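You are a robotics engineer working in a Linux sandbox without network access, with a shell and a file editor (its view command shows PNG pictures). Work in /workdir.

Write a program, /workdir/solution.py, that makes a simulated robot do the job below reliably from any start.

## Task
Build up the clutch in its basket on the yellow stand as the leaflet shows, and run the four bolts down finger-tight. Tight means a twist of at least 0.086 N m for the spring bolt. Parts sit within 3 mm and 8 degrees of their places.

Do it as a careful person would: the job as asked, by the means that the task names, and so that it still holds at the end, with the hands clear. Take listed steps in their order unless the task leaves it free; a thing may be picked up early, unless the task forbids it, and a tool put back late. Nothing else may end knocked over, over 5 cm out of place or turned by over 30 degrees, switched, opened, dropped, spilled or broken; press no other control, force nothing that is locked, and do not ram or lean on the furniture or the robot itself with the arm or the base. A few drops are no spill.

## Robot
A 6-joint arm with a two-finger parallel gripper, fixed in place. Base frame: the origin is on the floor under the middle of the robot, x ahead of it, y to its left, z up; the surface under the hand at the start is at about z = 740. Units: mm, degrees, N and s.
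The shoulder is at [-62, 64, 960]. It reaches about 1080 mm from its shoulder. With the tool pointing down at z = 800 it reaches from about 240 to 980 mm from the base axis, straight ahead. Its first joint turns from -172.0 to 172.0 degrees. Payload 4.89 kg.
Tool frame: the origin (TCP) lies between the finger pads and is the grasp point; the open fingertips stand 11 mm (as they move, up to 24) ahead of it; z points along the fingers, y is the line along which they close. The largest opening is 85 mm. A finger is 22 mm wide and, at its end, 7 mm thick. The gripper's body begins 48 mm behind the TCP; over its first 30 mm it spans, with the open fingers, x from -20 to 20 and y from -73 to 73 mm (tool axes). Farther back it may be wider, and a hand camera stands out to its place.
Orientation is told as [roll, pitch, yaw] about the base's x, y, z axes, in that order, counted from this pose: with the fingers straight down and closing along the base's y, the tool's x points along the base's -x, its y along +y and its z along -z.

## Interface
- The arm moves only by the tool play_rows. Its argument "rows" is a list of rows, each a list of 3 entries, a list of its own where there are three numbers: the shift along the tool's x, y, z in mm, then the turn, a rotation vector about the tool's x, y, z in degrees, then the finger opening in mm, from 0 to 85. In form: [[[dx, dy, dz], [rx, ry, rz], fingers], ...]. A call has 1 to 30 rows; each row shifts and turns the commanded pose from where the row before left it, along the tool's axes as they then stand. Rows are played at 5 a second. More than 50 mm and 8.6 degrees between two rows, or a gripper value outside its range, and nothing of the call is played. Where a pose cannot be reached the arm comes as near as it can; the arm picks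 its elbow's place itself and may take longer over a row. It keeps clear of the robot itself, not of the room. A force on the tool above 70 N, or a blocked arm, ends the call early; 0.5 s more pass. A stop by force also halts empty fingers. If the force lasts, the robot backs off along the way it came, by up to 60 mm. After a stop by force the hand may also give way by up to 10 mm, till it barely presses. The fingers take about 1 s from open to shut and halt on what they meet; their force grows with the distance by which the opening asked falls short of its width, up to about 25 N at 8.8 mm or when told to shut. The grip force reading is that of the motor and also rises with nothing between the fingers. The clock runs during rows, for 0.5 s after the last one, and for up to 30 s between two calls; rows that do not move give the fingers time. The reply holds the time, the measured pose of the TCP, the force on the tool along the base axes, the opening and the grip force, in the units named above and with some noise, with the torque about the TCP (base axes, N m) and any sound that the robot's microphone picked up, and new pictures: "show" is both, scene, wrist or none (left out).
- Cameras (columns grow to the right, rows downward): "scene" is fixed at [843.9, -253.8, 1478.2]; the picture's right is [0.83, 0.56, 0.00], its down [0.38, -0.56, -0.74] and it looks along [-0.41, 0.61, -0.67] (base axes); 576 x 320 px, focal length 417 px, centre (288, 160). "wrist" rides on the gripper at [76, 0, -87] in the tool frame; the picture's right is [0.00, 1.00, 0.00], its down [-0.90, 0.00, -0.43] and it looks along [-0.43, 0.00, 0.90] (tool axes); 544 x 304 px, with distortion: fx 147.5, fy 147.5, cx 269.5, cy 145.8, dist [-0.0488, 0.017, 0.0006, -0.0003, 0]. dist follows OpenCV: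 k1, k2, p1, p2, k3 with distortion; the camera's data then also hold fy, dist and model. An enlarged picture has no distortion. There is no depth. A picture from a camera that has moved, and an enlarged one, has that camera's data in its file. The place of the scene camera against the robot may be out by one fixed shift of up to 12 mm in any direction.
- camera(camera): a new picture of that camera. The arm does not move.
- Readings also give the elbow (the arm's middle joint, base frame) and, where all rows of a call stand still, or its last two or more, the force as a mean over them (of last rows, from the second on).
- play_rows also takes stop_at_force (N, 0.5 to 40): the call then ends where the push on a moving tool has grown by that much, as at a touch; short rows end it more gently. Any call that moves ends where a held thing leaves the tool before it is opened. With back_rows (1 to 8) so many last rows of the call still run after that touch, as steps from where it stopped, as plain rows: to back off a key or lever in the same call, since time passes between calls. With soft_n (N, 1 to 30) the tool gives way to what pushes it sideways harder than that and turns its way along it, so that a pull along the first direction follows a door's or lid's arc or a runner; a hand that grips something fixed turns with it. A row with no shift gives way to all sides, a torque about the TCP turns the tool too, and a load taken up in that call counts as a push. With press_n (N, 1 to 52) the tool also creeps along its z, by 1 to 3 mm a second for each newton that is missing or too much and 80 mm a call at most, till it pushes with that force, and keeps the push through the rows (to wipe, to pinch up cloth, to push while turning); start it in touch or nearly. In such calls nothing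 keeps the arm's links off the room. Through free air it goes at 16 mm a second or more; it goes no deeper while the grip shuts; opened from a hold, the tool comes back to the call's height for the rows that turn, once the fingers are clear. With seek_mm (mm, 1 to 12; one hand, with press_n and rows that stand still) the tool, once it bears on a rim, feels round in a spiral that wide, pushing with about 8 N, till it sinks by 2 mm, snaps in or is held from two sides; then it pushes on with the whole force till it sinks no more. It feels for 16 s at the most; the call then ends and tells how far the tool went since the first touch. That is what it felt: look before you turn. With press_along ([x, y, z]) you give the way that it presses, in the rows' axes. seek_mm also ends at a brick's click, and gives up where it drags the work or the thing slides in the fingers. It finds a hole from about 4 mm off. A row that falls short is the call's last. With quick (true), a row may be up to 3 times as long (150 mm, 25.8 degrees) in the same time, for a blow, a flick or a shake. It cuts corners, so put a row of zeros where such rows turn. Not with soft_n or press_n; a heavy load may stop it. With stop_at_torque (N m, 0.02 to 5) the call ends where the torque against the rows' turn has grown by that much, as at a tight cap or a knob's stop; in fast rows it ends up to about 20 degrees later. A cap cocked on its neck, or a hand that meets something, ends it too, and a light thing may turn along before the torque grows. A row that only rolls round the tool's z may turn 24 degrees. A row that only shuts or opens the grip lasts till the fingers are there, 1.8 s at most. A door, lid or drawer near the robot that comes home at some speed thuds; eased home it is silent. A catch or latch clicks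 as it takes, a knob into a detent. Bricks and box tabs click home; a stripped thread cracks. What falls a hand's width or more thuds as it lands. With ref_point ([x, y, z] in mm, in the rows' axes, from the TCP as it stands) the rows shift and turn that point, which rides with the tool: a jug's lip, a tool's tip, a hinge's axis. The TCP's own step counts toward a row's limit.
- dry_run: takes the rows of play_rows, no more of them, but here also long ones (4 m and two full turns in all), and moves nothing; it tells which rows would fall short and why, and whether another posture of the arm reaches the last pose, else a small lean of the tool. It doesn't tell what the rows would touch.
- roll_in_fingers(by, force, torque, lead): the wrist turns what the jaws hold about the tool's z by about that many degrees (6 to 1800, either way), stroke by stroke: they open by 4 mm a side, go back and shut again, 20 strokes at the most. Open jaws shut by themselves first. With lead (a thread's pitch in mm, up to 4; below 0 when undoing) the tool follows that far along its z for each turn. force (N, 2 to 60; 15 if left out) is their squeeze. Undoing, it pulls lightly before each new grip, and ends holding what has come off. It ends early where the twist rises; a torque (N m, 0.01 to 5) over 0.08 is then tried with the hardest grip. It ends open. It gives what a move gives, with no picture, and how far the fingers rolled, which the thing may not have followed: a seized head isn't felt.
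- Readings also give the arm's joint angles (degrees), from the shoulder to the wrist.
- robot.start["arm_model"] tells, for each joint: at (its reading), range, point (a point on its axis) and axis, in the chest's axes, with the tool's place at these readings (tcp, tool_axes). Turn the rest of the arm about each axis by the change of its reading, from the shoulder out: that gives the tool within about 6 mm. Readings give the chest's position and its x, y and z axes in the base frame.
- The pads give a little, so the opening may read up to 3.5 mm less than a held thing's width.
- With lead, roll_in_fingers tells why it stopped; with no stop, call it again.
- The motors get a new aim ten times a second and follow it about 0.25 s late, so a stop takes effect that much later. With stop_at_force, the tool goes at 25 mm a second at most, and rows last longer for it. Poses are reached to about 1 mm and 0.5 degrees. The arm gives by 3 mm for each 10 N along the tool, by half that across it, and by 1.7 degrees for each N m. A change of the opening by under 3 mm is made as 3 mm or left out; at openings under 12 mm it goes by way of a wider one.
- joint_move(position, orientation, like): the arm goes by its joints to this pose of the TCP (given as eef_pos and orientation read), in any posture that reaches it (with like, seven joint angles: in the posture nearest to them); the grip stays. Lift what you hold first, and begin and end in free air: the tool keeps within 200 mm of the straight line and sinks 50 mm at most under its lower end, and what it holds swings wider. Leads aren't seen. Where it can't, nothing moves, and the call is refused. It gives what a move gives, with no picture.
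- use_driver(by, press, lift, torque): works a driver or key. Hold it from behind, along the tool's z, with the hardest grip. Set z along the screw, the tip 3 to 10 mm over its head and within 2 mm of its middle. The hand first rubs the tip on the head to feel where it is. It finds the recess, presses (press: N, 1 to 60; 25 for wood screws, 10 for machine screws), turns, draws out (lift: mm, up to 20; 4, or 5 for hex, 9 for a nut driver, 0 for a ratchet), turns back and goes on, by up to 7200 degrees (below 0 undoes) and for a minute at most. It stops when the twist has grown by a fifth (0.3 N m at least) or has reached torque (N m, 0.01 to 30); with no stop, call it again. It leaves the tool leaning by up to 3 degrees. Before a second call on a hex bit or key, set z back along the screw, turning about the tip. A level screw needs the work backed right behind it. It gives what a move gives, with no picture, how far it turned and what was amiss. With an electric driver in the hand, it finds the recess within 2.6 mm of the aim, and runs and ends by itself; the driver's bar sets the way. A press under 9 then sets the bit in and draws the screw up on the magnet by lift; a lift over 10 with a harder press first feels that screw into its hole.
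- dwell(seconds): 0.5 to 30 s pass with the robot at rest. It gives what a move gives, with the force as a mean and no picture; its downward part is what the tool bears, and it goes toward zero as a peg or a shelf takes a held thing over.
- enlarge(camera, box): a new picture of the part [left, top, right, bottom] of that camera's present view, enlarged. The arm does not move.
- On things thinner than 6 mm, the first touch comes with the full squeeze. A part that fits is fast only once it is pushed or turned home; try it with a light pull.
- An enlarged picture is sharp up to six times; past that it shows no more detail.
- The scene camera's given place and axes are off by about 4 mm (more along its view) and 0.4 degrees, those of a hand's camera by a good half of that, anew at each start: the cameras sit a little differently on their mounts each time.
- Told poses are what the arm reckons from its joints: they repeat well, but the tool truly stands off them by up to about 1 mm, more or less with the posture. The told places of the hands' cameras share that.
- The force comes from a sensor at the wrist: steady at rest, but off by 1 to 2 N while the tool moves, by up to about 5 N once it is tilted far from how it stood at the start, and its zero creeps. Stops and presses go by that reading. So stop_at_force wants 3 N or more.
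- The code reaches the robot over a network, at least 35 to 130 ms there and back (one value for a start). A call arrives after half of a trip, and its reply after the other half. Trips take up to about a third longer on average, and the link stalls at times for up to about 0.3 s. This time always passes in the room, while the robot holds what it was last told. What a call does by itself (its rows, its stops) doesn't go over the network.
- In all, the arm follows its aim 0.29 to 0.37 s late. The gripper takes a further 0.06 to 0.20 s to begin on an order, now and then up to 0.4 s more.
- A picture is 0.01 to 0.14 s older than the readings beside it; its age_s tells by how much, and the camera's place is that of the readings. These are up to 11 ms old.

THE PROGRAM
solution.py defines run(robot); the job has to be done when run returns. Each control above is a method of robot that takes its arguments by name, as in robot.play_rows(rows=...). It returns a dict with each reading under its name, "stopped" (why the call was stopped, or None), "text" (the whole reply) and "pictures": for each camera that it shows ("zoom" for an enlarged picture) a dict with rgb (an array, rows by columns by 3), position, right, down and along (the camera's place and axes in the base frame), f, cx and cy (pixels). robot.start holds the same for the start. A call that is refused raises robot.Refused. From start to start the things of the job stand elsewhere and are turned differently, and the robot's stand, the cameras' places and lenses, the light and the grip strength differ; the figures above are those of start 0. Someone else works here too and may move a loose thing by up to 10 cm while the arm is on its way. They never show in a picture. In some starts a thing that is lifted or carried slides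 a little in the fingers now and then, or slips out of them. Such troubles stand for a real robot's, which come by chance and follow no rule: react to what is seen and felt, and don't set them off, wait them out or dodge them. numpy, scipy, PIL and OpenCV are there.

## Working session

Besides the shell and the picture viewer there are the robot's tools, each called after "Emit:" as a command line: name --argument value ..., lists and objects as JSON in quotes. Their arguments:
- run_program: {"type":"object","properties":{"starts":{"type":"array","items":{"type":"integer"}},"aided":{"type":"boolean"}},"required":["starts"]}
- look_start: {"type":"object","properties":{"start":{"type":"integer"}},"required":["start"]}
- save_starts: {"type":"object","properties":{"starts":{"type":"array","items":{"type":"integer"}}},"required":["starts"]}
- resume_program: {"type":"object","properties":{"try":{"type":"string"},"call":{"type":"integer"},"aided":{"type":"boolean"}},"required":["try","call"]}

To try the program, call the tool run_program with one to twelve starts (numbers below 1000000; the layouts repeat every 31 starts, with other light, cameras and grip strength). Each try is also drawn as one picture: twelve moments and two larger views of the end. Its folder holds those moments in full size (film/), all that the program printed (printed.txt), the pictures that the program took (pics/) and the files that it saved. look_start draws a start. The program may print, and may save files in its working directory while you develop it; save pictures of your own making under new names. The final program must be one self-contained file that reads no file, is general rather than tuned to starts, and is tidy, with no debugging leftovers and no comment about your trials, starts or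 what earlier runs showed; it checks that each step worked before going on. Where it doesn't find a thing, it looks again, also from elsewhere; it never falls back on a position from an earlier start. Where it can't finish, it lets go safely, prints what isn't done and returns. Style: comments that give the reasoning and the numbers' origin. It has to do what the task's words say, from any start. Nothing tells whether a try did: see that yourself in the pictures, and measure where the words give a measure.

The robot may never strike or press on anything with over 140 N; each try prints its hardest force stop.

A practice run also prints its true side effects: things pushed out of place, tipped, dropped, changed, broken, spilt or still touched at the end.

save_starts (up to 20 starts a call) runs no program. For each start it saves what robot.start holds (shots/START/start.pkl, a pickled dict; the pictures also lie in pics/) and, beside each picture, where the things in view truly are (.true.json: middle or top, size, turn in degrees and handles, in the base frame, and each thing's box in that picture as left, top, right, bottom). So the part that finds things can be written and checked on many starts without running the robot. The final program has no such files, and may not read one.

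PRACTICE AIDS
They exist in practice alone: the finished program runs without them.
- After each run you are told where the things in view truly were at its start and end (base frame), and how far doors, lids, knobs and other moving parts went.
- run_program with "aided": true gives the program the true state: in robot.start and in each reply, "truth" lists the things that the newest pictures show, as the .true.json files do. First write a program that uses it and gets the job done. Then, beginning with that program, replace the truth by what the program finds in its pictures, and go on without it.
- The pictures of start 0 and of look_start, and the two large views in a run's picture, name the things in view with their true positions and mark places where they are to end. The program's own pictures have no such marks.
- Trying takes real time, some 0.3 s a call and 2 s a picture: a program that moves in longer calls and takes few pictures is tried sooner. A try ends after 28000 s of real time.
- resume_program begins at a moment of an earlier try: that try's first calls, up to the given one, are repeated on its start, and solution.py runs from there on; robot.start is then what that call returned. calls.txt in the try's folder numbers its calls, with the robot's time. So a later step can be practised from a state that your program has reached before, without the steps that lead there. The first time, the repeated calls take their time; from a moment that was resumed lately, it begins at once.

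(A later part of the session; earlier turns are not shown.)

```bash
cd /workdir; wc -l src/*.py dev/*.py; cat src/a_core.py
```

```text
  485 src/a_core.py
  342 src/b_parts.py
  367 src/c_bench.py
   28 dev/e1.py
   41 dev/e2.py
   26 dev/e3.py
   83 dev/e4.py
   44 dev/e5.py
   77 dev/geo.py
   39 dev/ld.py
   53 dev/lib0.py
   18 dev/m1.py
    3 dev/m2.py
   37 dev/m3.py
   26 dev/m4.py
   16 dev/m5.py
    8 dev/m6.py
   18 dev/mont.py
   17 dev/t_small.py
   22 dev/t_spot.py
 1750 total
import cv2
import numpy as np
from scipy.optimize import least_squares
from scipy.spatial import ConvexHull, cKDTree
from scipy.spatial.transform import Rotation

X, Y, Z = np.eye(3)


# ---------------------------------------------------------------- poses

def unit(v):
    return v / (np.linalg.norm(v, axis=-1, keepdims=True) + 1e-12)


def spin(vector):
    """The rotation matrix of a rotation vector in degrees."""
    return Rotation.from_rotvec(vector, degrees=True).as_matrix()


def spin_of(R):
    return Rotation.from_matrix(R).as_rotvec(degrees=True)


def pose(p=(0, 0, 0), R=np.eye(3)):
    T = np.eye(4)
    T[:3, :3], T[:3, 3] = R, p
    return T


def inverse(T):
    return pose(-T[:3, :3].T @ T[:3, 3], T[:3, :3].T)


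def carry(T, points):
    return np.asarray(points, float) @ T[:3, :3].T + T[:3, 3]


def shifted(T, by):
    return pose(T[:3, 3] + by, T[:3, :3])


def level(p, yaw=0.0):
    return pose(p, spin(yaw * Z))


def heading(yaw):
    return np.array([np.cos(np.radians(yaw)), np.sin(np.radians(yaw)), 0.0])


def bearing(v):
    return float(np.degrees(np.arctan2(v[1], v[0])))


def wrap(angle, period=360.0):
    return (angle + period / 2) % period - period / 2


def angle_between(a, b):
    return float(np.degrees(np.arctan2(np.linalg.norm(np.cross(a, b)), np.dot(a, b))))


def swing(a, b):
    """The shortest rotation that takes direction a to direction b."""
    axis = np.cross(a, b)
    return spin(unit(axis if np.linalg.norm(axis) > 1e-9 else X) * angle_between(a, b))


def tilt_of(T):
    return angle_between(T[:3, 2], Z)


def yaw_of(T):
    return bearing(swing(T[:3, 2], Z) @ T[:3, 0])


def apart(a, b):
    """Distance on the level."""
    return float(np.hypot(a[0] - b[0], a[1] - b[1]))


DOWN = np.diag([-1.0, 1.0, -1.0])      # the tool's axes at orientation [0, 0, 0]


def pointing(yaw, lean=0.0):
    """Tool axes with the camera looking along yaw; lean swings the fingertips that way."""
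    return spin(yaw * Z) @ DOWN @ spin(-lean * Y)


# ---------------------------------------------------------------- the arm

# Lengths between the joints, read off arm_model.
TOOL_LENGTH, WRIST_LENGTH, WRIST_ASIDE, ARM_LENGTH = 242.0, 100.0, 133.5, 817.0


def tip_reach(opening):
    """How far the fingertips stand ahead of the TCP. They ride on 57 mm links, which
    gives the stated 11 mm when open and 24 mm when shut."""
    return 24.3 - 57.15 + np.sqrt(57.15 ** 2 - (opening / 2 - 5.2) ** 2)


class Trouble(Exception):
    """A step did not work out; whoever catches it looks again and retries."""


class Arm:
    def __init__(self, robot):
        self.robot = robot
        self.shoulder = np.add(robot.start["chest position"], robot.start["arm_model"]["point"][0])
        self.read(robot.start)
        self.opening = min(85.0, self.width)

    def read(self, reply):
        self.reply = reply
        R = Rotation.from_euler("xyz", reply["orientation"], degrees=True).as_matrix() @ DOWN
        self.T = pose(reply["eef_pos"], R)
        self.width = reply["gripper_width"]
        self.force = np.array(reply["wrist_force"], float)
        self.joints = np.array(reply["joint angles"], float)
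        return reply

    @property
    def p(self):
        return self.T[:3, 3].copy()

    @property
    def R(self):
        return self.T[:3, :3].copy()

    def still(self, count=1):
        return [[[0, 0, 0], [0, 0, 0], float(self.opening)]] * count

    def rows(self, path):
        """Rows that lead through the poses of path, which begins at the present one."""
        steps = [inverse(a) @ b for a, b in zip(path, path[1:])]
        return [[s[:3, 3].tolist(), spin_of(s[:3, :3]).tolist(), float(self.opening)] for s in steps]

    def play(self, rows, **options):
        """Plays the rows and returns why they were cut short, or None."""
        for i in range(0, len(rows), 30):
            reply = self.read(self.robot.play_rows(rows=rows[i:i + 30], **options))
            if reply["stopped"]:
                return reply["stopped"]
        return None

    def leg(self, a, b, step):
        """Poses from a (left out) to b, eased at both ends. The turn about the vertical
        goes the way round that the last joint's range of +-175 degrees allows."""
        def parts(T):
            lean = swing(-Z, T[:3, 2])
            azimuth = self.azimuth(T[:3, 3])
            yaw = azimuth + wrap(bearing(-(lean.T @ T[:3, 0])) - azimuth)
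            return spin_of(lean), yaw
        (lean_a, yaw_a), (lean_b, yaw_b) = parts(a), parts(b)
        shift = b[:3, 3] - a[:3, 3]
        turn = np.hypot(np.linalg.norm(lean_b - lean_a), yaw_b - yaw_a)
        count = max(1, int(np.ceil(max(np.linalg.norm(shift) / step, turn / 7.6))))
        weights = np.array([0.3, 0.7] + [1.0] * (count - 2) + [0.7, 0.3] if count > 1 else [1.0])
        return [pose(a[:3, 3] + t * shift,
                     spin(lean_a + t * (lean_b - lean_a)) @ pointing(yaw_a + t * (yaw_b - yaw_a)))
                for t in np.cumsum(weights) / weights.sum()]

    def azimuth(self, p):
        """The first joint's angle for a wrist over p."""
        v = np.asarray(p, float) - self.shoulder
        return bearing(v) - np.degrees(np.arcsin(min(1.0, WRIST_ASIDE / np.hypot(v[0], v[1]))))

    def wrist(self, T):
        """Points along the wrist's housings with the tool at T; None where the arm can't do it."""
        centre = T[:3, 3] - TOOL_LENGTH * T[:3, 2]
        azimuth = self.azimuth(centre)
        side = heading(azimuth + 90)
        out = unit(np.cross(T[:3, 2], side))
        knuckle = centre - WRIST_LENGTH * out
        forearm = knuckle - WRIST_ASIDE * side
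        if (np.linalg.norm(forearm - self.shoulder) > ARM_LENGTH - 12        # keep the elbow bent
                or min(apart(centre, self.shoulder), apart(T[:3, 3], self.shoulder)) < 205
                or angle_between(-out, T[:3, 0]) > 150):                     # the last joint has +-175
            return None
        return np.array([centre, (centre + knuckle) / 2, knuckle, (knuckle + forearm) / 2, forearm])

    def move(self, *goals, step=35.0):
        """Moves through free air; the still rows at the end let the arm come to rest."""
        path = [self.T]
        for goal in goals:
            path += self.leg(path[-1], goal, step)
        why = self.play(self.rows(path) + self.still(2))
        if why:
            raise Trouble("a move was cut short: " + why)

    def settle(self, goal, within=0.3):
        """Takes out the arm's own error of up to 1 mm. The joints ignore steps much under
        a millimetre, so each correction goes by way of a point 2 mm back."""
        for attempt in range(6):
            off = np.linalg.norm((goal[:3, 3] - self.p) * [1, 1, 0.6])
            if off < within + 0.04 * attempt and np.linalg.norm(spin_of(self.R.T @ goal[:3, :3])) < 0.45:
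                return
            self.play(self.rows([self.T, shifted(goal, 2 * Z), goal]) + self.still())

    def feel(self, by, force=4.0, step=4.0):
        """Moves by that vector unless it touches something; tells whether it did."""
        count = max(1, int(np.ceil(np.linalg.norm(by) / step)))
        path = [shifted(self.T, np.asarray(by) * i / count) for i in range(count + 1)]
        return bool(self.play(self.rows(path) + self.still(), stop_at_force=force))

    def fingers(self, opening):
        self.opening = float(np.clip(opening, 0, 85))
        self.play(self.still())
        return self.width


# ---------------------------------------------------------------- cameras

CAMERA_AT = np.array([76.0, 0.0, -87.0])      # the hand camera in the tool frame
CAMERA_AXES = np.array([[0, 1, 0], [-0.9029, 0, -0.4299], [-0.4299, 0, 0.9029]])


def camera_pose(picture):
    u, _, vt = np.linalg.svd(np.array([picture["right"], picture["down"], picture["along"]]).T)
    return pose(picture["position"], u @ vt)


def ramp(x, low, high):
    return np.clip((x - low) / (high - low), 0, 1)


def materials(rgb, white):
    """How much each pixel looks like each material, from 0 to 1.

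    Shade leaves a = log(G/R) and b = log(B/G) alone. Against the basket's grey floor
    (a, b) is about: wood (-0.16, -0.27), table (0.22, 0.14), pressure plate (0.33, 0.39),
    friction lining (-0.39, -0.29), stand (-0.17, -0.8), bolts (-0.25, -1.1), springs (-1.2, 0).
    The ramps lie halfway between these.
    """
    logs = np.log((rgb + 3) / white)
    a, b = logs[..., 1] - logs[..., 0], logs[..., 2] - logs[..., 1]
    red = ramp(-a, 0.55, 0.85)
    glare = 0.3 * ramp(rgb[..., 1], 205, 250)      # clipping turns a highlight on brass pale
    gold = ramp(glare - b, 0.5, 0.72) * (1 - red)
    grey = ramp(np.hypot(a - 0.01, 0.6 * (b - 0.06)), 0.16, 0.1)
    light = rgb.mean(2) / np.percentile(rgb.mean(2), 75)
    return {"red": red, "gold": gold, "grey": grey,
            "dark": np.maximum(grey * ramp(light, 1.05, 0.8), ramp(light, 0.48, 0.36) * (1 - gold) * (1 - red)),
            "wood": ramp(-a, 0.02, 0.08) * ramp(-b, 0.08, 0.18) * (1 - gold) * (1 - red),
            "lining": ramp(-a, 0.24, 0.32) * (1 - red) * (1 - gold),
            "blue": ramp(b, 0.22, 0.3) * ramp(a, 0.12, 0.22)}


class View:
    """An undistorted picture. mount = [shift, turn] in the camera's own axes mends its told pose."""

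    def __init__(self, picture, mount=np.zeros(6), white=np.ones(3), hand=None, opening=85.0):
        self.rgb = picture["rgb"]
        self.smooth = cv2.GaussianBlur(self.rgb.astype(np.float32), (0, 0), 0.8)
        self.hue = materials(self.smooth, white.astype(np.float32))
        self.f, self.centre = picture["f"], np.array([picture["cx"], picture["cy"]])
        self.told = camera_pose(picture)
        self.hand, self.opening = hand, opening
        self.mend(mount)

    def mend(self, mount):
        self.eye = carry(self.told, mount[:3])
        self.axes = spin(mount[3:]) @ self.told[:3, :3].T

    def scale(self, point):
        """Pixels to the millimetre at that point."""
        return self.f / ((np.asarray(point, float) - self.eye) @ self.axes[2])

    def project(self, points):
        q = (np.asarray(points, float) - self.eye) @ self.axes.T
        return q[..., :2] / np.maximum(q[..., 2:], 1.0) * self.f + self.centre

    def ray(self, pixels):
        q = (np.asarray(pixels, float) - self.centre) / self.f
        return unit(np.concatenate([q, np.ones(q.shape[:-1] + (1,))], -1) @ self.axes)

    def at_height(self, pixels, z):
        d = self.ray(pixels)
        return self.eye + d * (z - self.eye[2]) / d[..., 2:]

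    def sees(self, points, margin=3):
        """Which points lie in the picture and not behind a finger or the gripper's body."""
        uv = self.project(points)
        height, width = self.rgb.shape[:2]
        seen = ((uv >= margin) & (uv < [width - 1 - margin, height - 1 - margin])).all(-1)
        if self.hand is not None:
            back = inverse(self.hand)
            eye = carry(back, self.eye)
            ray = carry(back, points) - eye
            ray[np.abs(ray) < 1e-9] = 1e-9
            for low, high in hand_boxes(self.opening):
                a, b = (low - 0.3 - eye) / ray, (high + 0.3 - eye) / ray
                enter, leave = np.minimum(a, b).max(-1), np.maximum(a, b).min(-1)
                seen &= ~((enter < leave) & (enter > 0) & (enter < 1))
        return seen

    def sample(self, image, pixels):
        pixels = np.asarray(pixels, np.float32)
        return cv2.remap(image, pixels[..., 0], pixels[..., 1], cv2.INTER_LINEAR,
                         borderMode=cv2.BORDER_REPLICATE)


def hand_boxes(opening):
    """Pads, finger backs, links and body as boxes (low, high) in the tool frame."""
    gap, tip = opening / 2, tip_reach(opening)
    boxes = [([-38, -38, -100], [38, 38, -48])]
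    for side in (1, -1):
        for half, inner, outer, rear, front in ((11, gap, gap + 7, tip - 38, tip),
                                                (8, gap + 7, gap + 18, tip - 38, tip - 16),
                                                (20, min(gap, 10), gap + 22, -60, tip - 38),
                                                (14, gap + 22, max(gap + 31, 62), -70, tip - 50)):
            y = sorted((side * inner, side * outer))
            boxes.append(([-half, y[0], rear], [half, y[1], front]))
    return np.array(boxes, float)


class Eyes:
    def __init__(self, arm):
        self.arm = arm
        self.mount, self.white = np.zeros(6), np.ones(3)
        self.told = arm.robot.start["pictures"]["wrist"]
        # The arm may still creep after a move's reply, so a picture's own camera pose says
        # best where the hand was. The start, where all is at rest, ties the two together.
        self.hand_from_camera = inverse(camera_pose(self.told)) @ arm.T

    def look(self, point, radius):
        """An enlarged hand-camera picture that holds a ball of that radius about point."""
        told = self.told
        height, width = told["rgb"].shape[:2]
        q = CAMERA_AXES @ (carry(inverse(self.arm.T), point) - CAMERA_AT) - self.mount[:3]
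        middle = q[:2] / q[2] * told["f"] + [told["cx"], told["cy"]]
        half = radius * told["f"] * np.linalg.norm(q) / q[2] ** 2
        half = float(np.clip(half, height / 12, height / 2))      # six times is the most that is sharp
        middle = np.clip(middle, half, [width - half, height - half])
        reply = self.arm.robot.enlarge(camera="wrist", box=[*(middle - half).tolist(), *(middle + half).tolist()])
        picture = reply["pictures"]["zoom"]
        self.arm.T = camera_pose(picture) @ self.hand_from_camera
        return View(picture, self.mount, self.white, self.arm.T, self.arm.width)


# ---------------------------------------------------------------- fitting edge models
# A model is an array of rows [point, tangent], in the part's own frame.

def arc(radius, z, count=48, centre=(0, 0), span=(0, 360)):
    a = np.radians(span[0] + (np.arange(count) + 0.5) / count * (span[1] - span[0]))
    return np.c_[centre[0] + radius * np.cos(a), centre[1] + radius * np.sin(a), np.full(count, z),
                 -np.sin(a), np.cos(a), np.zeros(count)]


def line(a, b, count=4):
    a, b = np.array(a, float), np.array(b, float)
    t = (np.arange(count)[:, None] + 0.5) / count
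    return np.c_[a + (b - a) * t, np.tile(unit(b - a), (count, 1))]


def placed(T, edges):
    return np.c_[carry(T, edges[:, :3]), edges[:, 3:] @ T[:3, :3].T]


def repeated(times, *edges, first=0.0):
    return np.vstack([placed(level((0, 0, 0), first + 360 * i / times), np.vstack(edges)) for i in range(times)])


def find_edges(view, edges, reach, mask=None):
    """The likeliest edge within reach (pixels) of each edge point: its pixel, its normal and
    whether there is one. An edge is any step in colour or, given a mask, the way out of that."""
    uv = view.project(edges[:, :3])
    along = unit(view.project(edges[:, :3] + 0.01 * edges[:, 3:]) - uv)
    normal = np.c_[along[:, 1], -along[:, 0]]
    offsets = np.arange(-np.ceil(reach) - 1, np.ceil(reach) + 1.01, 0.5)
    track = uv[:, None] + offsets[:, None] * normal[:, None]
    values = sum(view.sample(view.smooth if mask is None else mask, track + side * along[:, None])
                 for side in (-1.5, 0, 1.5)) / 3
    step = values[:, :-2] - values[:, 2:]
    step = np.linalg.norm(step, axis=2) if mask is None else np.maximum(30 * step, 0)
    offsets, inner = offsets[1:-1], step[:, 1:-1]
    peak = (inner >= step[:, :-2]) & (inner > step[:, 2:]) & (inner > 3.0)      # 3 levels: above the grain
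    merit = np.where(peak, np.sqrt(inner) * np.exp(-0.5 * (offsets[1:-1] / (0.6 * reach)) ** 2), 0)
    i, k = np.arange(len(uv)), merit.argmax(1) + 1
    bend = step[i, k - 1] - 2 * step[i, k] + step[i, k + 1] - 1e-9
    found = offsets[k] + np.clip(0.25 * (step[i, k - 1] - step[i, k + 1]) / bend, -0.5, 0.5)
    return uv + found[:, None] * normal, normal, merit.max(1) > 0


def fit(views, model, T, spread, reaches=(3.0, 1.5, 0.8, 0.5), masks=None, about=(0, 0, 0), close=0.35):
    """Refines pose T so that the model (an array, or a function of view and pose) lies on the edges.

    spread: how far T is trusted, [mm along x, y, z, degrees about x, y, z] at the model's point about.
    reaches: how far edges are sought in each round, in mm.
    Returns the pose and the share of the visible edge points that have an edge within close (mm).
    """
    first, weight, share = T, 1 / np.array(spread, float), 0.0
    for reach in reaches:
        matches, visible = [], 0
        for view, mask in zip(views, masks or [None] * len(views)):
            edges = model(view, T) if callable(model) else model
            edges = edges[view.sees(carry(T, edges[:, :3]))]
            if len(edges) < 4:
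                continue
            scale = view.scale(carry(T, about))
            pixels = max(2.0, reach * scale)
            target, normal, found = find_edges(view, placed(T, edges), pixels, mask)
            matches.append((view, edges[found, :3], target[found], normal[found], max(0.5, pixels / 5), scale))
            visible += len(edges)
        if not matches:
            return T, 0.0
        for _ in range(6):
            middle = carry(T, about)
            H = np.diag(weight ** 2)
            g = -H @ np.r_[middle - carry(first, about), spin_of(T[:3, :3] @ first[:3, :3].T)]
            share = 0.0
            for view, points, target, normal, noise, scale in matches:
                world = carry(T, points)
                q = (world - view.eye) @ view.axes.T
                miss = ((target - q[:, :2] / q[:, 2:] * view.f - view.centre) * normal).sum(1)
                slope = (np.c_[normal, -(normal * q[:, :2]).sum(1) / q[:, 2]] * view.f / q[:, 2:]) @ view.axes
                J = np.c_[slope, np.radians(np.cross(world - middle, slope))]
                # Cauchy weights; neighbouring points err alike, so each counts as a tenth.
                w = 0.1 / (noise ** 2 + miss ** 2)
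                H, g = H + (J.T * w) @ J, g + (J.T * w) @ miss
                share += (np.abs(miss) < max(1.0, close * scale)).sum() / visible
            step = np.linalg.solve(H, g)
            T = pose(middle + step[:3], spin(step[3:])) @ shifted(T, -middle)
    return T, share


# ---------------------------------------------------------------- pictures seen from straight above

class Plan:
    """A square grid on the level, onto which pictures are laid."""

    def __init__(self, centre, half, cell):
        ticks = np.arange(-half, half + cell / 2, cell)
        self.cell, self.xy = cell, np.dstack(np.meshgrid(ticks, ticks)) + np.asarray(centre)[:2]
        self.blind = np.zeros(self.xy.shape[:2], bool)      # cells to be taken as unseen

    def points(self, z):
        return np.dstack([self.xy, np.full(self.xy.shape[:2], z)])

    def offsets(self, radius):
        """The x and y of a kernel's cells."""
        ticks = np.arange(-int(radius / self.cell), int(radius / self.cell) + 1) * self.cell
        return np.meshgrid(ticks, ticks)

    def lay(self, views, z, layer):
        """layer(view) at height z, each cell from the nearest view, and which cells were seen."""
        points = self.points(z)
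        laid, nearest = None, np.full(points.shape[:2], np.inf)
        for view in views:
            distance = np.where(view.sees(points), np.linalg.norm(points - view.eye, axis=2), np.inf)
            image = view.sample(layer(view), np.clip(view.project(points), -9, 9999))
            laid = image if laid is None else laid
            laid[distance < nearest] = image[distance < nearest]
            nearest = np.minimum(nearest, distance)
        return laid, np.float32(np.isfinite(nearest) & ~self.blind)

    def mean(self, image, seen, kernel, least=0.7):
        """The kernel's weighted mean about every cell; it fades where under least of it was seen."""
        kernel = (kernel / np.abs(kernel).sum()).astype(np.float32)
        total, share = (cv2.filter2D(a.astype(np.float32), -1, k, borderType=cv2.BORDER_CONSTANT)
                        for a, k in ((image * seen, kernel), (seen, np.abs(kernel))))
        return total / np.maximum(share, least)

    def band(self, inner, outer):
        r = np.hypot(*self.offsets(outer))
        return (r >= inner) & (r <= outer)

    def circles(self, rgb, seen, radii):
        """About every cell, how well the picture's edges run along circles of these radii (up to 1)."""
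        logs = np.log(rgb + 10)
        gx, gy = (cv2.Sobel(logs, cv2.CV_32F, *order, scale=1 / 8) for order in ((1, 0), (0, 1)))
        cos, sin, size = (cv2.GaussianBlur(t.sum(2), (0, 0), 0.8)
                          for t in (gx ** 2 - gy ** 2, 2 * gx * gy, gx ** 2 + gy ** 2))
        size += 0.03 ** 2                                   # the wood's grain stays under 3 % a cell
        x, y = self.offsets(max(radii) + 2 * self.cell)
        ring = sum(np.exp(-((np.hypot(x, y) - r) / self.cell) ** 2) for r in radii)
        twice = 2 * np.arctan2(y, x)
        return np.pi / 4 * (self.mean(cos / size, seen, ring * np.cos(twice))
                            + self.mean(sin / size, seen, ring * np.sin(twice)))

    def peaks(self, score, least, spacing):
        """[(score, xy)] of the local maxima, best first."""
        side = 2 * int(spacing / self.cell) + 1
        cells = np.argwhere((score >= least) & (score >= cv2.dilate(score, np.ones((side, side)))))
        return sorted(((float(score[i, j]), self.xy[i, j]) for i, j in cells), key=lambda peak: -peak[0])
```

```bash
cd /workdir; cat src/b_parts.py
```

```text
# ---------------------------------------------------------------- the parts
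# All sizes were measured in enlarged pictures. A part's frame has its origin in the middle
# of its underside and z along its axis; the stand's and the boards' origins lie on the table.

TABLE = 740.0
BOARD_HALF, BOARD_TOP = 150.0, 9.0
FLOOR, SHAFT_TOP, RIM = 26.0, 46.0, 52.0             # the basket's heights over the table
POST_CIRCLE, POST_TOP, DRUM_TOP = 26.0, 47.0, 21.0   # the hub's

POSTS = [POST_CIRCLE * heading(yaw) for yaw in range(45, 360, 90)]

BOARD_EDGES = repeated(4, line([BOARD_HALF, -145, BOARD_TOP], [BOARD_HALF, 145, BOARD_TOP], 40))
STAND_EDGES = repeated(4, line([74.6, -70, 12], [74.6, 70, 12], 20))
SHAFT_EDGES = repeated(4, line([5.45, -4, SHAFT_TOP], [5.45, 4, SHAFT_TOP], 8))
POST_EDGES = repeated(4, *[arc(r, POST_TOP, 16, (POST_CIRCLE, 0)) for r in (3.15, 4.5)], first=45)
BOSS_EDGES = np.vstack([arc(10.2, 22, 24), arc(5.4, 22, 16)])


def shell(profile, centre=(0, 0), spacing=2.0):
    """Points on the surface that a profile [(radius, z), ...] sweeps about the vertical."""
    stations = [line([r0, 0, z0], [r1, 0, z1], int(np.hypot(r1 - r0, z1 - z0) / spacing))[:, [0, 2]]
                for (r0, z0), (r1, z1) in zip(profile, profile[1:])]
    return np.vstack([arc(r, z, int(2 * np.pi * r / spacing) + 1, centre)[:, :3]
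                      for r, z in np.vstack([profile] + stations)])


def sheet(corner, a, b, spacing=2.0):
    """Points on the parallelogram that the vectors a and b span from corner."""
    s, t = np.meshgrid(*[np.linspace(0, 1, int(np.linalg.norm(v) / spacing) + 2) for v in (a, b)])
    return corner + np.outer(s, a) + np.outer(t, b)


class Grip:
    """A way to hold a part: the tool's pose, the part's width there and how good a hold it is."""

    def __init__(self, tool, width, opening, merit=0.0, for_seat=True):
        self.tool, self.width, self.opening, self.merit, self.for_seat = tool, width, opening, merit, for_seat


def grip_from_above(T, tips, yaw, width, merit=0.0):
    """The hand along the part's axis, with its shut fingertips about the part's point tips."""
    return Grip(T @ pose(tips + tip_reach(width) * Z, pointing(yaw)), width, width + 10, merit)


# How far the fingertips may reach below a thin part: well past it on its rails or
# pedestal, and not quite to its underside if it has come to lie on a bare top.
THIN_DEPTHS = (2.0, 1.0, -0.6)


class Disc:
    """A large round part. It is spotted by its circles and colours and placed by its edges."""
    window = 85.0            # how much of the surroundings a close look shows
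    period = 45.0            # it looks the same after a turn by this
    least, count = 0.4, 1    # the lowest score worth a close look (a clear view gives about 1); how many there are

    def rate(self, plan, view, z):
        rgb, seen = plan.lay([view], z, lambda v: v.smooth)
        score = np.maximum(plan.circles(rgb, seen, self.circles), 0)
        for hue, inner, outer, low, high in self.zones:
            layer = view.sample(view.hue[hue], np.clip(view.project(plan.points(z)), -9, 9999))
            score *= ramp(plan.mean(layer, seen, plan.band(inner, outer)), low, high)
        return score

    def refit(self, views, T, spread, reaches=(3.0, 1.5, 0.8, 0.5)):
        return fit(views, self.edges, T, spread, reaches)

    def locate(self, views, near, ground):
        """Pose and share. The two views agree on the circles only at the true height; the
        turn is then tried in steps, and each try is fitted with the tilt left free."""
        plan, best = Plan(near, self.radius + 28, self.radius / 40), (0.0, near)
        for z in np.arange(-16, 17, 4.0) + near[2]:
            score = sum(self.rate(plan, view, z) for view in views)
            best = max([best] + [(s, np.append(xy, z)) for s, xy in plan.peaks(score, 0.1, 10)[:1]],
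                       key=lambda peak: peak[0])
        rims = np.vstack([arc(r, self.face, 64) for r in self.circles])
        first = level(best[1] - self.face * Z)
        leant, _ = fit(views, rims, first, [3, 3, 4, 5, 5, 0.01], (4, 2, 1))
        tries = [self.refit(views, T @ level((0, 0, 0), yaw), [3, 3, 4, 3, 3, 4], (3, 1.5, 0.7))
                 for T in (first, leant) for yaw in np.arange(0, self.period, 7.5)]
        return self.refit(views, max(tries, key=lambda t: t[1])[0], [3, 3, 4, 5, 5, 4], (1.5, 0.8, 0.5))


class Washer(Disc):
    name, radius, height, face = "thrust washer", 19.0, 2.0, 2.0
    window, period = 45.0, 1.0
    circles, zones = (11.3, 18.95), [("wood", 13, 17, 0.9, 0.5), ("red", 0, 17, 0.2, 0.05)]
    edges = np.vstack([arc(18.95, 2), arc(11.3, 2, 36)])
    body = shell([(11.3, 2), (19, 2)])

    def grips(self, T):
        return [grip_from_above(T, -depth * Z, yaw, 38.0, depth)
                for yaw in range(0, 360, 15) for depth in THIN_DEPTHS]


class Hub(Disc):
    name, radius, height, face = "hub", 52.0, POST_TOP, 4.0
    period = 90.0
    circles, zones = (52.0,), [("grey", 43, 50, 0.3, 0.7), ("grey", 0, 36, 0.4, 0.7)]
    edges = np.vstack([arc(52, 4, 64), arc(34.9, DRUM_TOP, 48), POST_EDGES])
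    body = np.vstack([shell([(0, 4), (52, 4)], spacing=4), shell([(35, DRUM_TOP), (42, DRUM_TOP)], spacing=3)]
                     + [shell([(5.5, 22), (5.5, POST_TOP), (3, POST_TOP)], post[:2]) for post in POSTS])

    def grips(self, T):
        """Across two opposite posts, 16 mm down from their tops."""
        return [grip_from_above(T, (POST_TOP - 16) * Z, yaw, 63.0) for yaw in range(45, 360, 90)]


class Ring(Disc):
    def grips(self, T):
        """A ring is wider than the hand opens, so its wall is pinched, at a tab or a notch.
        The inner pad, 22 mm wide, bears on the bore with its two edges."""
        inner = np.sqrt(self.circles[0] ** 2 - 11 ** 2)
        return [grip_from_above(T, (inner + self.radius) / 2 * heading(yaw + side) - depth * Z,
                                yaw, self.radius - inner, depth)
                for yaw in range(0, 360, 45) for side in (-90, 90) for depth in THIN_DEPTHS]


class FrictionPlate(Ring):
    name, radius, height, face = "friction plate", 59.3, 3.0, 3.0
    circles, count = (42.7, 52.7), 3
    edges = np.vstack([arc(42.7, 3, 64), repeated(
        8, arc(52.7, 3, 6, span=(9, 36)), line([59.3, -5, 3], [59.3, 5, 3]),
        *[line([54, y, 3], [58.5, y, 3], 3) for y in (-5.77, 5.77)])])
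    body = shell([(42.7, 3), (52.7, 3)], spacing=3)

    def rate(self, plan, view, z):
        """By its lining, which covers 60 % of the ring: the grooves between the pads drown the circles."""
        layer, seen = plan.lay([view], z, lambda v: v.hue["lining"])
        ring, inside, outside = (plan.mean(layer, seen, plan.band(*r)) for r in ((43, 52.5), (33, 42), (54, 63)))
        return (ring - inside - outside) / 0.6


class SteelPlate(Ring):
    name, radius, height, face = "steel plate", 52.3, 2.0, 2.0
    circles, zones = (39.65, 52.3), [("grey", 43, 51, 0.3, 0.7), ("grey", 0, 36, 0.7, 0.4)]
    count = 2
    edges = np.vstack([arc(52.3, 2, 64), repeated(
        8, arc(39.65, 2, 6, span=(9, 36)), line([42.7, -3, 2], [42.7, 3, 2]),
        *[line([40, y, 2], [42.2, y, 2], 3) for y in (-4.05, 4.05)])])
    body = shell([(39.7, 2), (52.3, 2)], spacing=3)


class PressurePlate(Disc):
    name, radius, height, face = "pressure plate", 52.0, 22.0, 8.0
    period = 90.0
    circles, zones = (52.0,), [("blue", 0, 50, 0.2, 0.6)]
    edges = np.vstack([arc(52, 8, 64), repeated(4, arc(6.3, 8, 16, (POST_CIRCLE, 0)), first=45), BOSS_EDGES])
    body = shell([(52, 8), (11, 8), (11, 22), (5, 22)], spacing=3)

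    def grips(self, T):
        """By the boss, with the fingers between the holes so that the posts pass them."""
        return [grip_from_above(T, 11 * Z, yaw, 22.0) for yaw in range(0, 360, 90)]


class Turned:
    """A small turned part that may lie any way. It is spotted by its colour and placed by its
    outline. pieces: its convex lengths, each as (number of sides, [(radius, z), ...])."""
    window, period, least = 45.0, 15.0, 0.3
    face, gaps, rolls, creases = 12.0, 0.0, (0,), np.empty((0, 6))

    def __init__(self):
        self.middle = self.height / 2 * Z
        self.corners = [np.vstack([arc(r, z, sides)[:, :3] for r, z in profile]) for sides, profile in self.pieces]
        self.planes = [ConvexHull(corners).equations for corners in self.corners]
        self.body = np.vstack([shell(profile, spacing=1.5) for _, profile in self.pieces])

    def rate(self, plan, view, z):
        """Its colour on the spot, less (by the weight alone) that colour round about."""
        layer, seen = plan.lay([view], z, lambda v: v.hue[self.hue])
        return (plan.mean(layer, seen, plan.band(0, 8))
                - self.alone * plan.mean(layer, seen, plan.band(17, 26), least=0.2))

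    def mask(self, view, point):
        """The part's colour, with the gaps between a spring's coils closed."""
        side = 2 * int(self.gaps * view.scale(point) / 2) + 1
        return cv2.morphologyEx(view.hue[self.hue], cv2.MORPH_CLOSE,
                                cv2.getStructuringElement(cv2.MORPH_ELLIPSE, (side, side)))

    def hulls(self, view, T):
        """Each piece's outline, as points of the part and as pixels."""
        pixels = [view.project(carry(T, corners)).astype(np.float32) for corners in self.corners]
        orders = [cv2.convexHull(uv, returnPoints=False)[:, 0] for uv in pixels]
        return [(corners[order], uv[order]) for corners, uv, order in zip(self.corners, pixels, orders)]

    def crossed(self, view, T, edges, both_ways):
        """For which edge points the line of sight runs through the part: in front of the
        point, or with both_ways anywhere. Grazing it by under 0.2 mm doesn't count."""
        rays, crossed = unit(carry(inverse(T), view.eye) - edges[:, :3]), False
        for planes in self.planes:
            slope = rays @ planes[:, :3].T + 1e-9
            at = -(edges[:, :3] @ planes[:, :3].T + planes[:, 3] + 0.2) / slope
            enter, leave = np.where(slope < 0, at, -1e9).max(1), np.where(slope > 0, at, 1e9).min(1)
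            crossed = crossed | (enter < leave) & (both_ways | (leave > 0))
        return crossed

    def rims(self, view, T):
        return np.vstack([loop(points) for points, _ in self.hulls(view, T)])

    def outline(self, view, T):
        edges = self.rims(view, T)
        return edges[~self.crossed(view, T, edges, True)]

    def visible(self, view, T):
        edges = np.vstack([self.rims(view, T), self.creases])
        return edges[~self.crossed(view, T, edges, False)]

    def refit(self, views, T, spread, reaches=(3.0, 1.5, 0.8)):
        """First to the colour's outline, which nothing else imitates, then to the sharper edges."""
        masks = [self.mask(view, carry(T, self.middle)) for view in views]
        T, share = fit(views, self.outline, T, spread, reaches, masks, self.middle, close=0.7)
        if not len(self.creases):
            return T, share
        T, sharp = fit(views, self.visible, T, spread, (1.2, 0.8, 0.5), about=self.middle)
        return T, (share + sharp) / 2

    def template(self, view, T, middle, scale):
        """Weights, on a millimetre grid, that reward colour inside the outline and none round it."""
        fine = np.zeros((147, 147), np.uint8)
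        for _, uv in self.hulls(view, T):
            cv2.fillConvexPoly(fine, np.int32(16 * (3 * (uv - middle) / scale + 73)), 1, shift=4)
        inside = cv2.resize(np.float32(fine), (49, 49), interpolation=cv2.INTER_AREA)
        around = cv2.dilate(inside, np.ones((5, 5))) - inside
        return inside / (2 * self.radius * self.height) - 0.15 * around / around.sum()

    def locate(self, views, near, ground):
        """Pose and share. Each direction of the axis gives a template that is slid over the views;
        the best few are fitted. Poses that float over the ground or sink into it are marked down."""
        steps = np.arange(-15, 15.1, 1.5)
        spots = near + np.stack(np.meshgrid(steps, steps, np.arange(-18, 18.1, 1.5)), -1).reshape(-1, 3)
        heights, crops = spots[:, 2] - ground(spots), []
        for view in views:
            scale, middle = view.scale(near), view.project(near)
            grid = middle + scale * np.dstack(np.meshgrid(np.arange(-55, 56), np.arange(-55, 56)))
            crop = view.sample(cv2.GaussianBlur(self.mask(view, near), (0, 0), scale / 2), grid)
            crops.append((view, scale, middle, 2 * crop - 1))

        def merit(R, spots, heights):
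            T, total = pose(near - R @ self.middle, R), 0.0
            for view, scale, middle, crop in crops:
                response = cv2.matchTemplate(crop, self.template(view, T, middle, scale), cv2.TM_CCORR)
                total = total + view.sample(response, (view.project(spots) - middle)[None] / scale + 31)[0]
            gap = heights + ((self.body - self.middle) @ R[2]).min()
            return (total / len(views) - 0.15 * ramp(np.abs(gap - 1), 2.5, 7)
                    - 0.3 * ramp(np.hypot(*(spots - near)[:, :2].T), 10, 22))

        tries = []
        for axis in directions(15):
            R = swing(Z, axis)
            merits = merit(R, spots, heights)
            tries.append((merits.max(), pose(spots[merits.argmax()] - R @ self.middle, R)))
        chosen, fits = [], []
        for _, T in sorted(tries, key=lambda t: -t[0]):
            if len(chosen) < 5 and all(angle_between(T[:3, 2], other[:3, 2]) > 25 for other in chosen):
                chosen.append(T)
        for first in chosen:
            for roll in self.rolls:
                T, share = self.refit(views, first @ level((0, 0, 0), roll), [3, 3, 3, 12, 12, 12], (3, 2, 1.2, 0.8))
                spot = carry(T, [self.middle])
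                fits.append((share + merit(T[:3, :3], spot, spot[:, 2] - ground(spot))[0], T, share))
        return max(fits, key=lambda t: t[0])[1:]

    def grips(self, T):
        """Holds across the axis, with the fingers closing on the level and the hand leaning
        in the upright plane through the axis. The pads are slid about over each length that
        can be held; a hold counts by how much of that length they cover."""
        tilt, axis, grips = tilt_of(T), T[:3, 2], []
        if tilt < 8:
            ways, asides = [(yaw, 0) for yaw in range(0, 360, 15)], (0, -4, 4, -8, 8)
        elif tilt > 172:
            ways, asides = [(yaw, lean) for yaw in range(0, 360, 45) for lean in (-50, -30, 0, 30)], (0, -4, 4)
        else:
            leans = [*range(-60, 41, 10), -min(tilt, 63), min(tilt, 40)]
            ways, asides = [(bearing(axis) + side, lean) for side in (0, 180) for lean in leans], range(-9, 10, 3)
        for rank, (low, high, width) in enumerate(self.holds):
            length = carry(T, np.outer(np.arange(low + 0.25, high, 0.5), Z))
            wider = carry(T, self.body)
            for yaw, lean in ways:
                R = pointing(yaw, lean)
                along = (length - length.mean(0)) @ R
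                proud = (wider - length.mean(0)) @ R
                proud = proud[np.abs(proud[:, 1]) > width / 2 + 1.2]          # such as the bolt's flange
                for aside in asides:
                    for depth in self.depths:
                        covered = 0.5 * ((np.abs(along[:, 0] - aside) < 9.5) & (along[:, 2] < depth - 1.5)).sum()
                        fouls = (np.abs(proud[:, 0] - aside) < 11.8) & (proud[:, 2] < depth + 0.8)
                        if covered >= min(3.0, high - low) and not fouls.any():
                            tool = pose(length.mean(0) + R @ [aside, 0, depth - tip_reach(width)], R)
                            askew = angle_between(-R[:, 2], axis)
                            grips.append(Grip(tool, width, 24.0,
                                              0.4 * min(covered, 7) - 0.06 * abs(aside) - 0.01 * abs(lean) - 1.5 * rank,
                                              rank == 0 and askew <= self.askew and abs(aside) <= self.aside))
        return grips


def loop(points):
    """The edges of a closed polygon, a point every 1.3 mm or so."""
    return np.vstack([line(a, b, int(round(np.linalg.norm(b - a) / 1.3)))
                      for a, b in zip(points, np.roll(points, -1, 0))])


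def directions(step):
    """Unit vectors all over the sphere, about step degrees apart."""
    return [np.sin(tilt) * heading(yaw) + np.cos(tilt) * Z for tilt in np.radians(np.arange(0, 181, step))
            for yaw in np.linspace(0, 360, max(1, int(360 / step * np.sin(tilt))), endpoint=False)]


# holds: (from, to, width) along the axis, the best first; only that one serves for fitting the
# part, and only with the hand at most askew degrees and aside millimetres off its axis.
# depths: how far the fingertips reach past a hold's middle.
# rests: the tilts at which it stays when put down, from the most useful on.

class Spring(Turned):
    name, count, radius, height, hue, alone, gaps = "spring", 4, 8.8, 24.0, "red", 0.0, 3.5
    pieces = [(32, [(8.8, 0), (8.8, 24)])]
    holds, depths, askew, aside = [(14, 24, 17.6), (4, 20, 17.6)], (1, 3, 5, 7), 8, 4
    rests = (0, 90)


class Bolt(Turned):
    name, count, radius, height, hue, alone = "bolt", 4, 9.4, 25.6, "gold", 2.0
    pieces = [(14, [(1.4, 0), (2.9, 2.3), (2.9, 14.4)]), (32, [(9.4, 14.4), (9.4, 16)]),
              (6, [(6.93, 16), (6.93, 25.6)])]
    creases, rolls = loop(arc(6.93, 25.6, 6)[:, :3]), (0, 20, 40)
    holds, depths, askew, aside = [(16, 25.6, 13.0), (14.4, 16, 18.8), (2, 14, 6.0)], (0, 1, 2, 3, 4.5, 6), 20, 4
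    # It lies on flange and tip at 63 degrees, but tips over onto its head if it lands hard,
    # so it is let go 2 degrees short of that, with the flange already down.
    rests = (65, 109)


class Pin(Turned):
    name, count, radius, height, hue, alone = "lifter pin", 1, 8.0, 22.0, "dark", 2.0
    pieces = [(16, [(2.8, 0), (4, 1.5), (4, 12)]), (32, [(8, 12), (8, 19.7), (6.8, 22)])]
    creases = arc(6.8, 22, 32)
    holds, depths, askew, aside = [(12, 21, 16.0), (2, 12, 8.0)], (0.5, 2, 3.5, 5), 8, 0
    rests = (0, 70)


WASHER, HUB, FRICTION, STEEL, PLATE = Washer(), Hub(), FrictionPlate(), SteelPlate(), PressurePlate()
SPRING, BOLT, PIN = Spring(), Bolt(), Pin()
KINDS = [WASHER, HUB, FRICTION, STEEL, PLATE, SPRING, BOLT, PIN]
```

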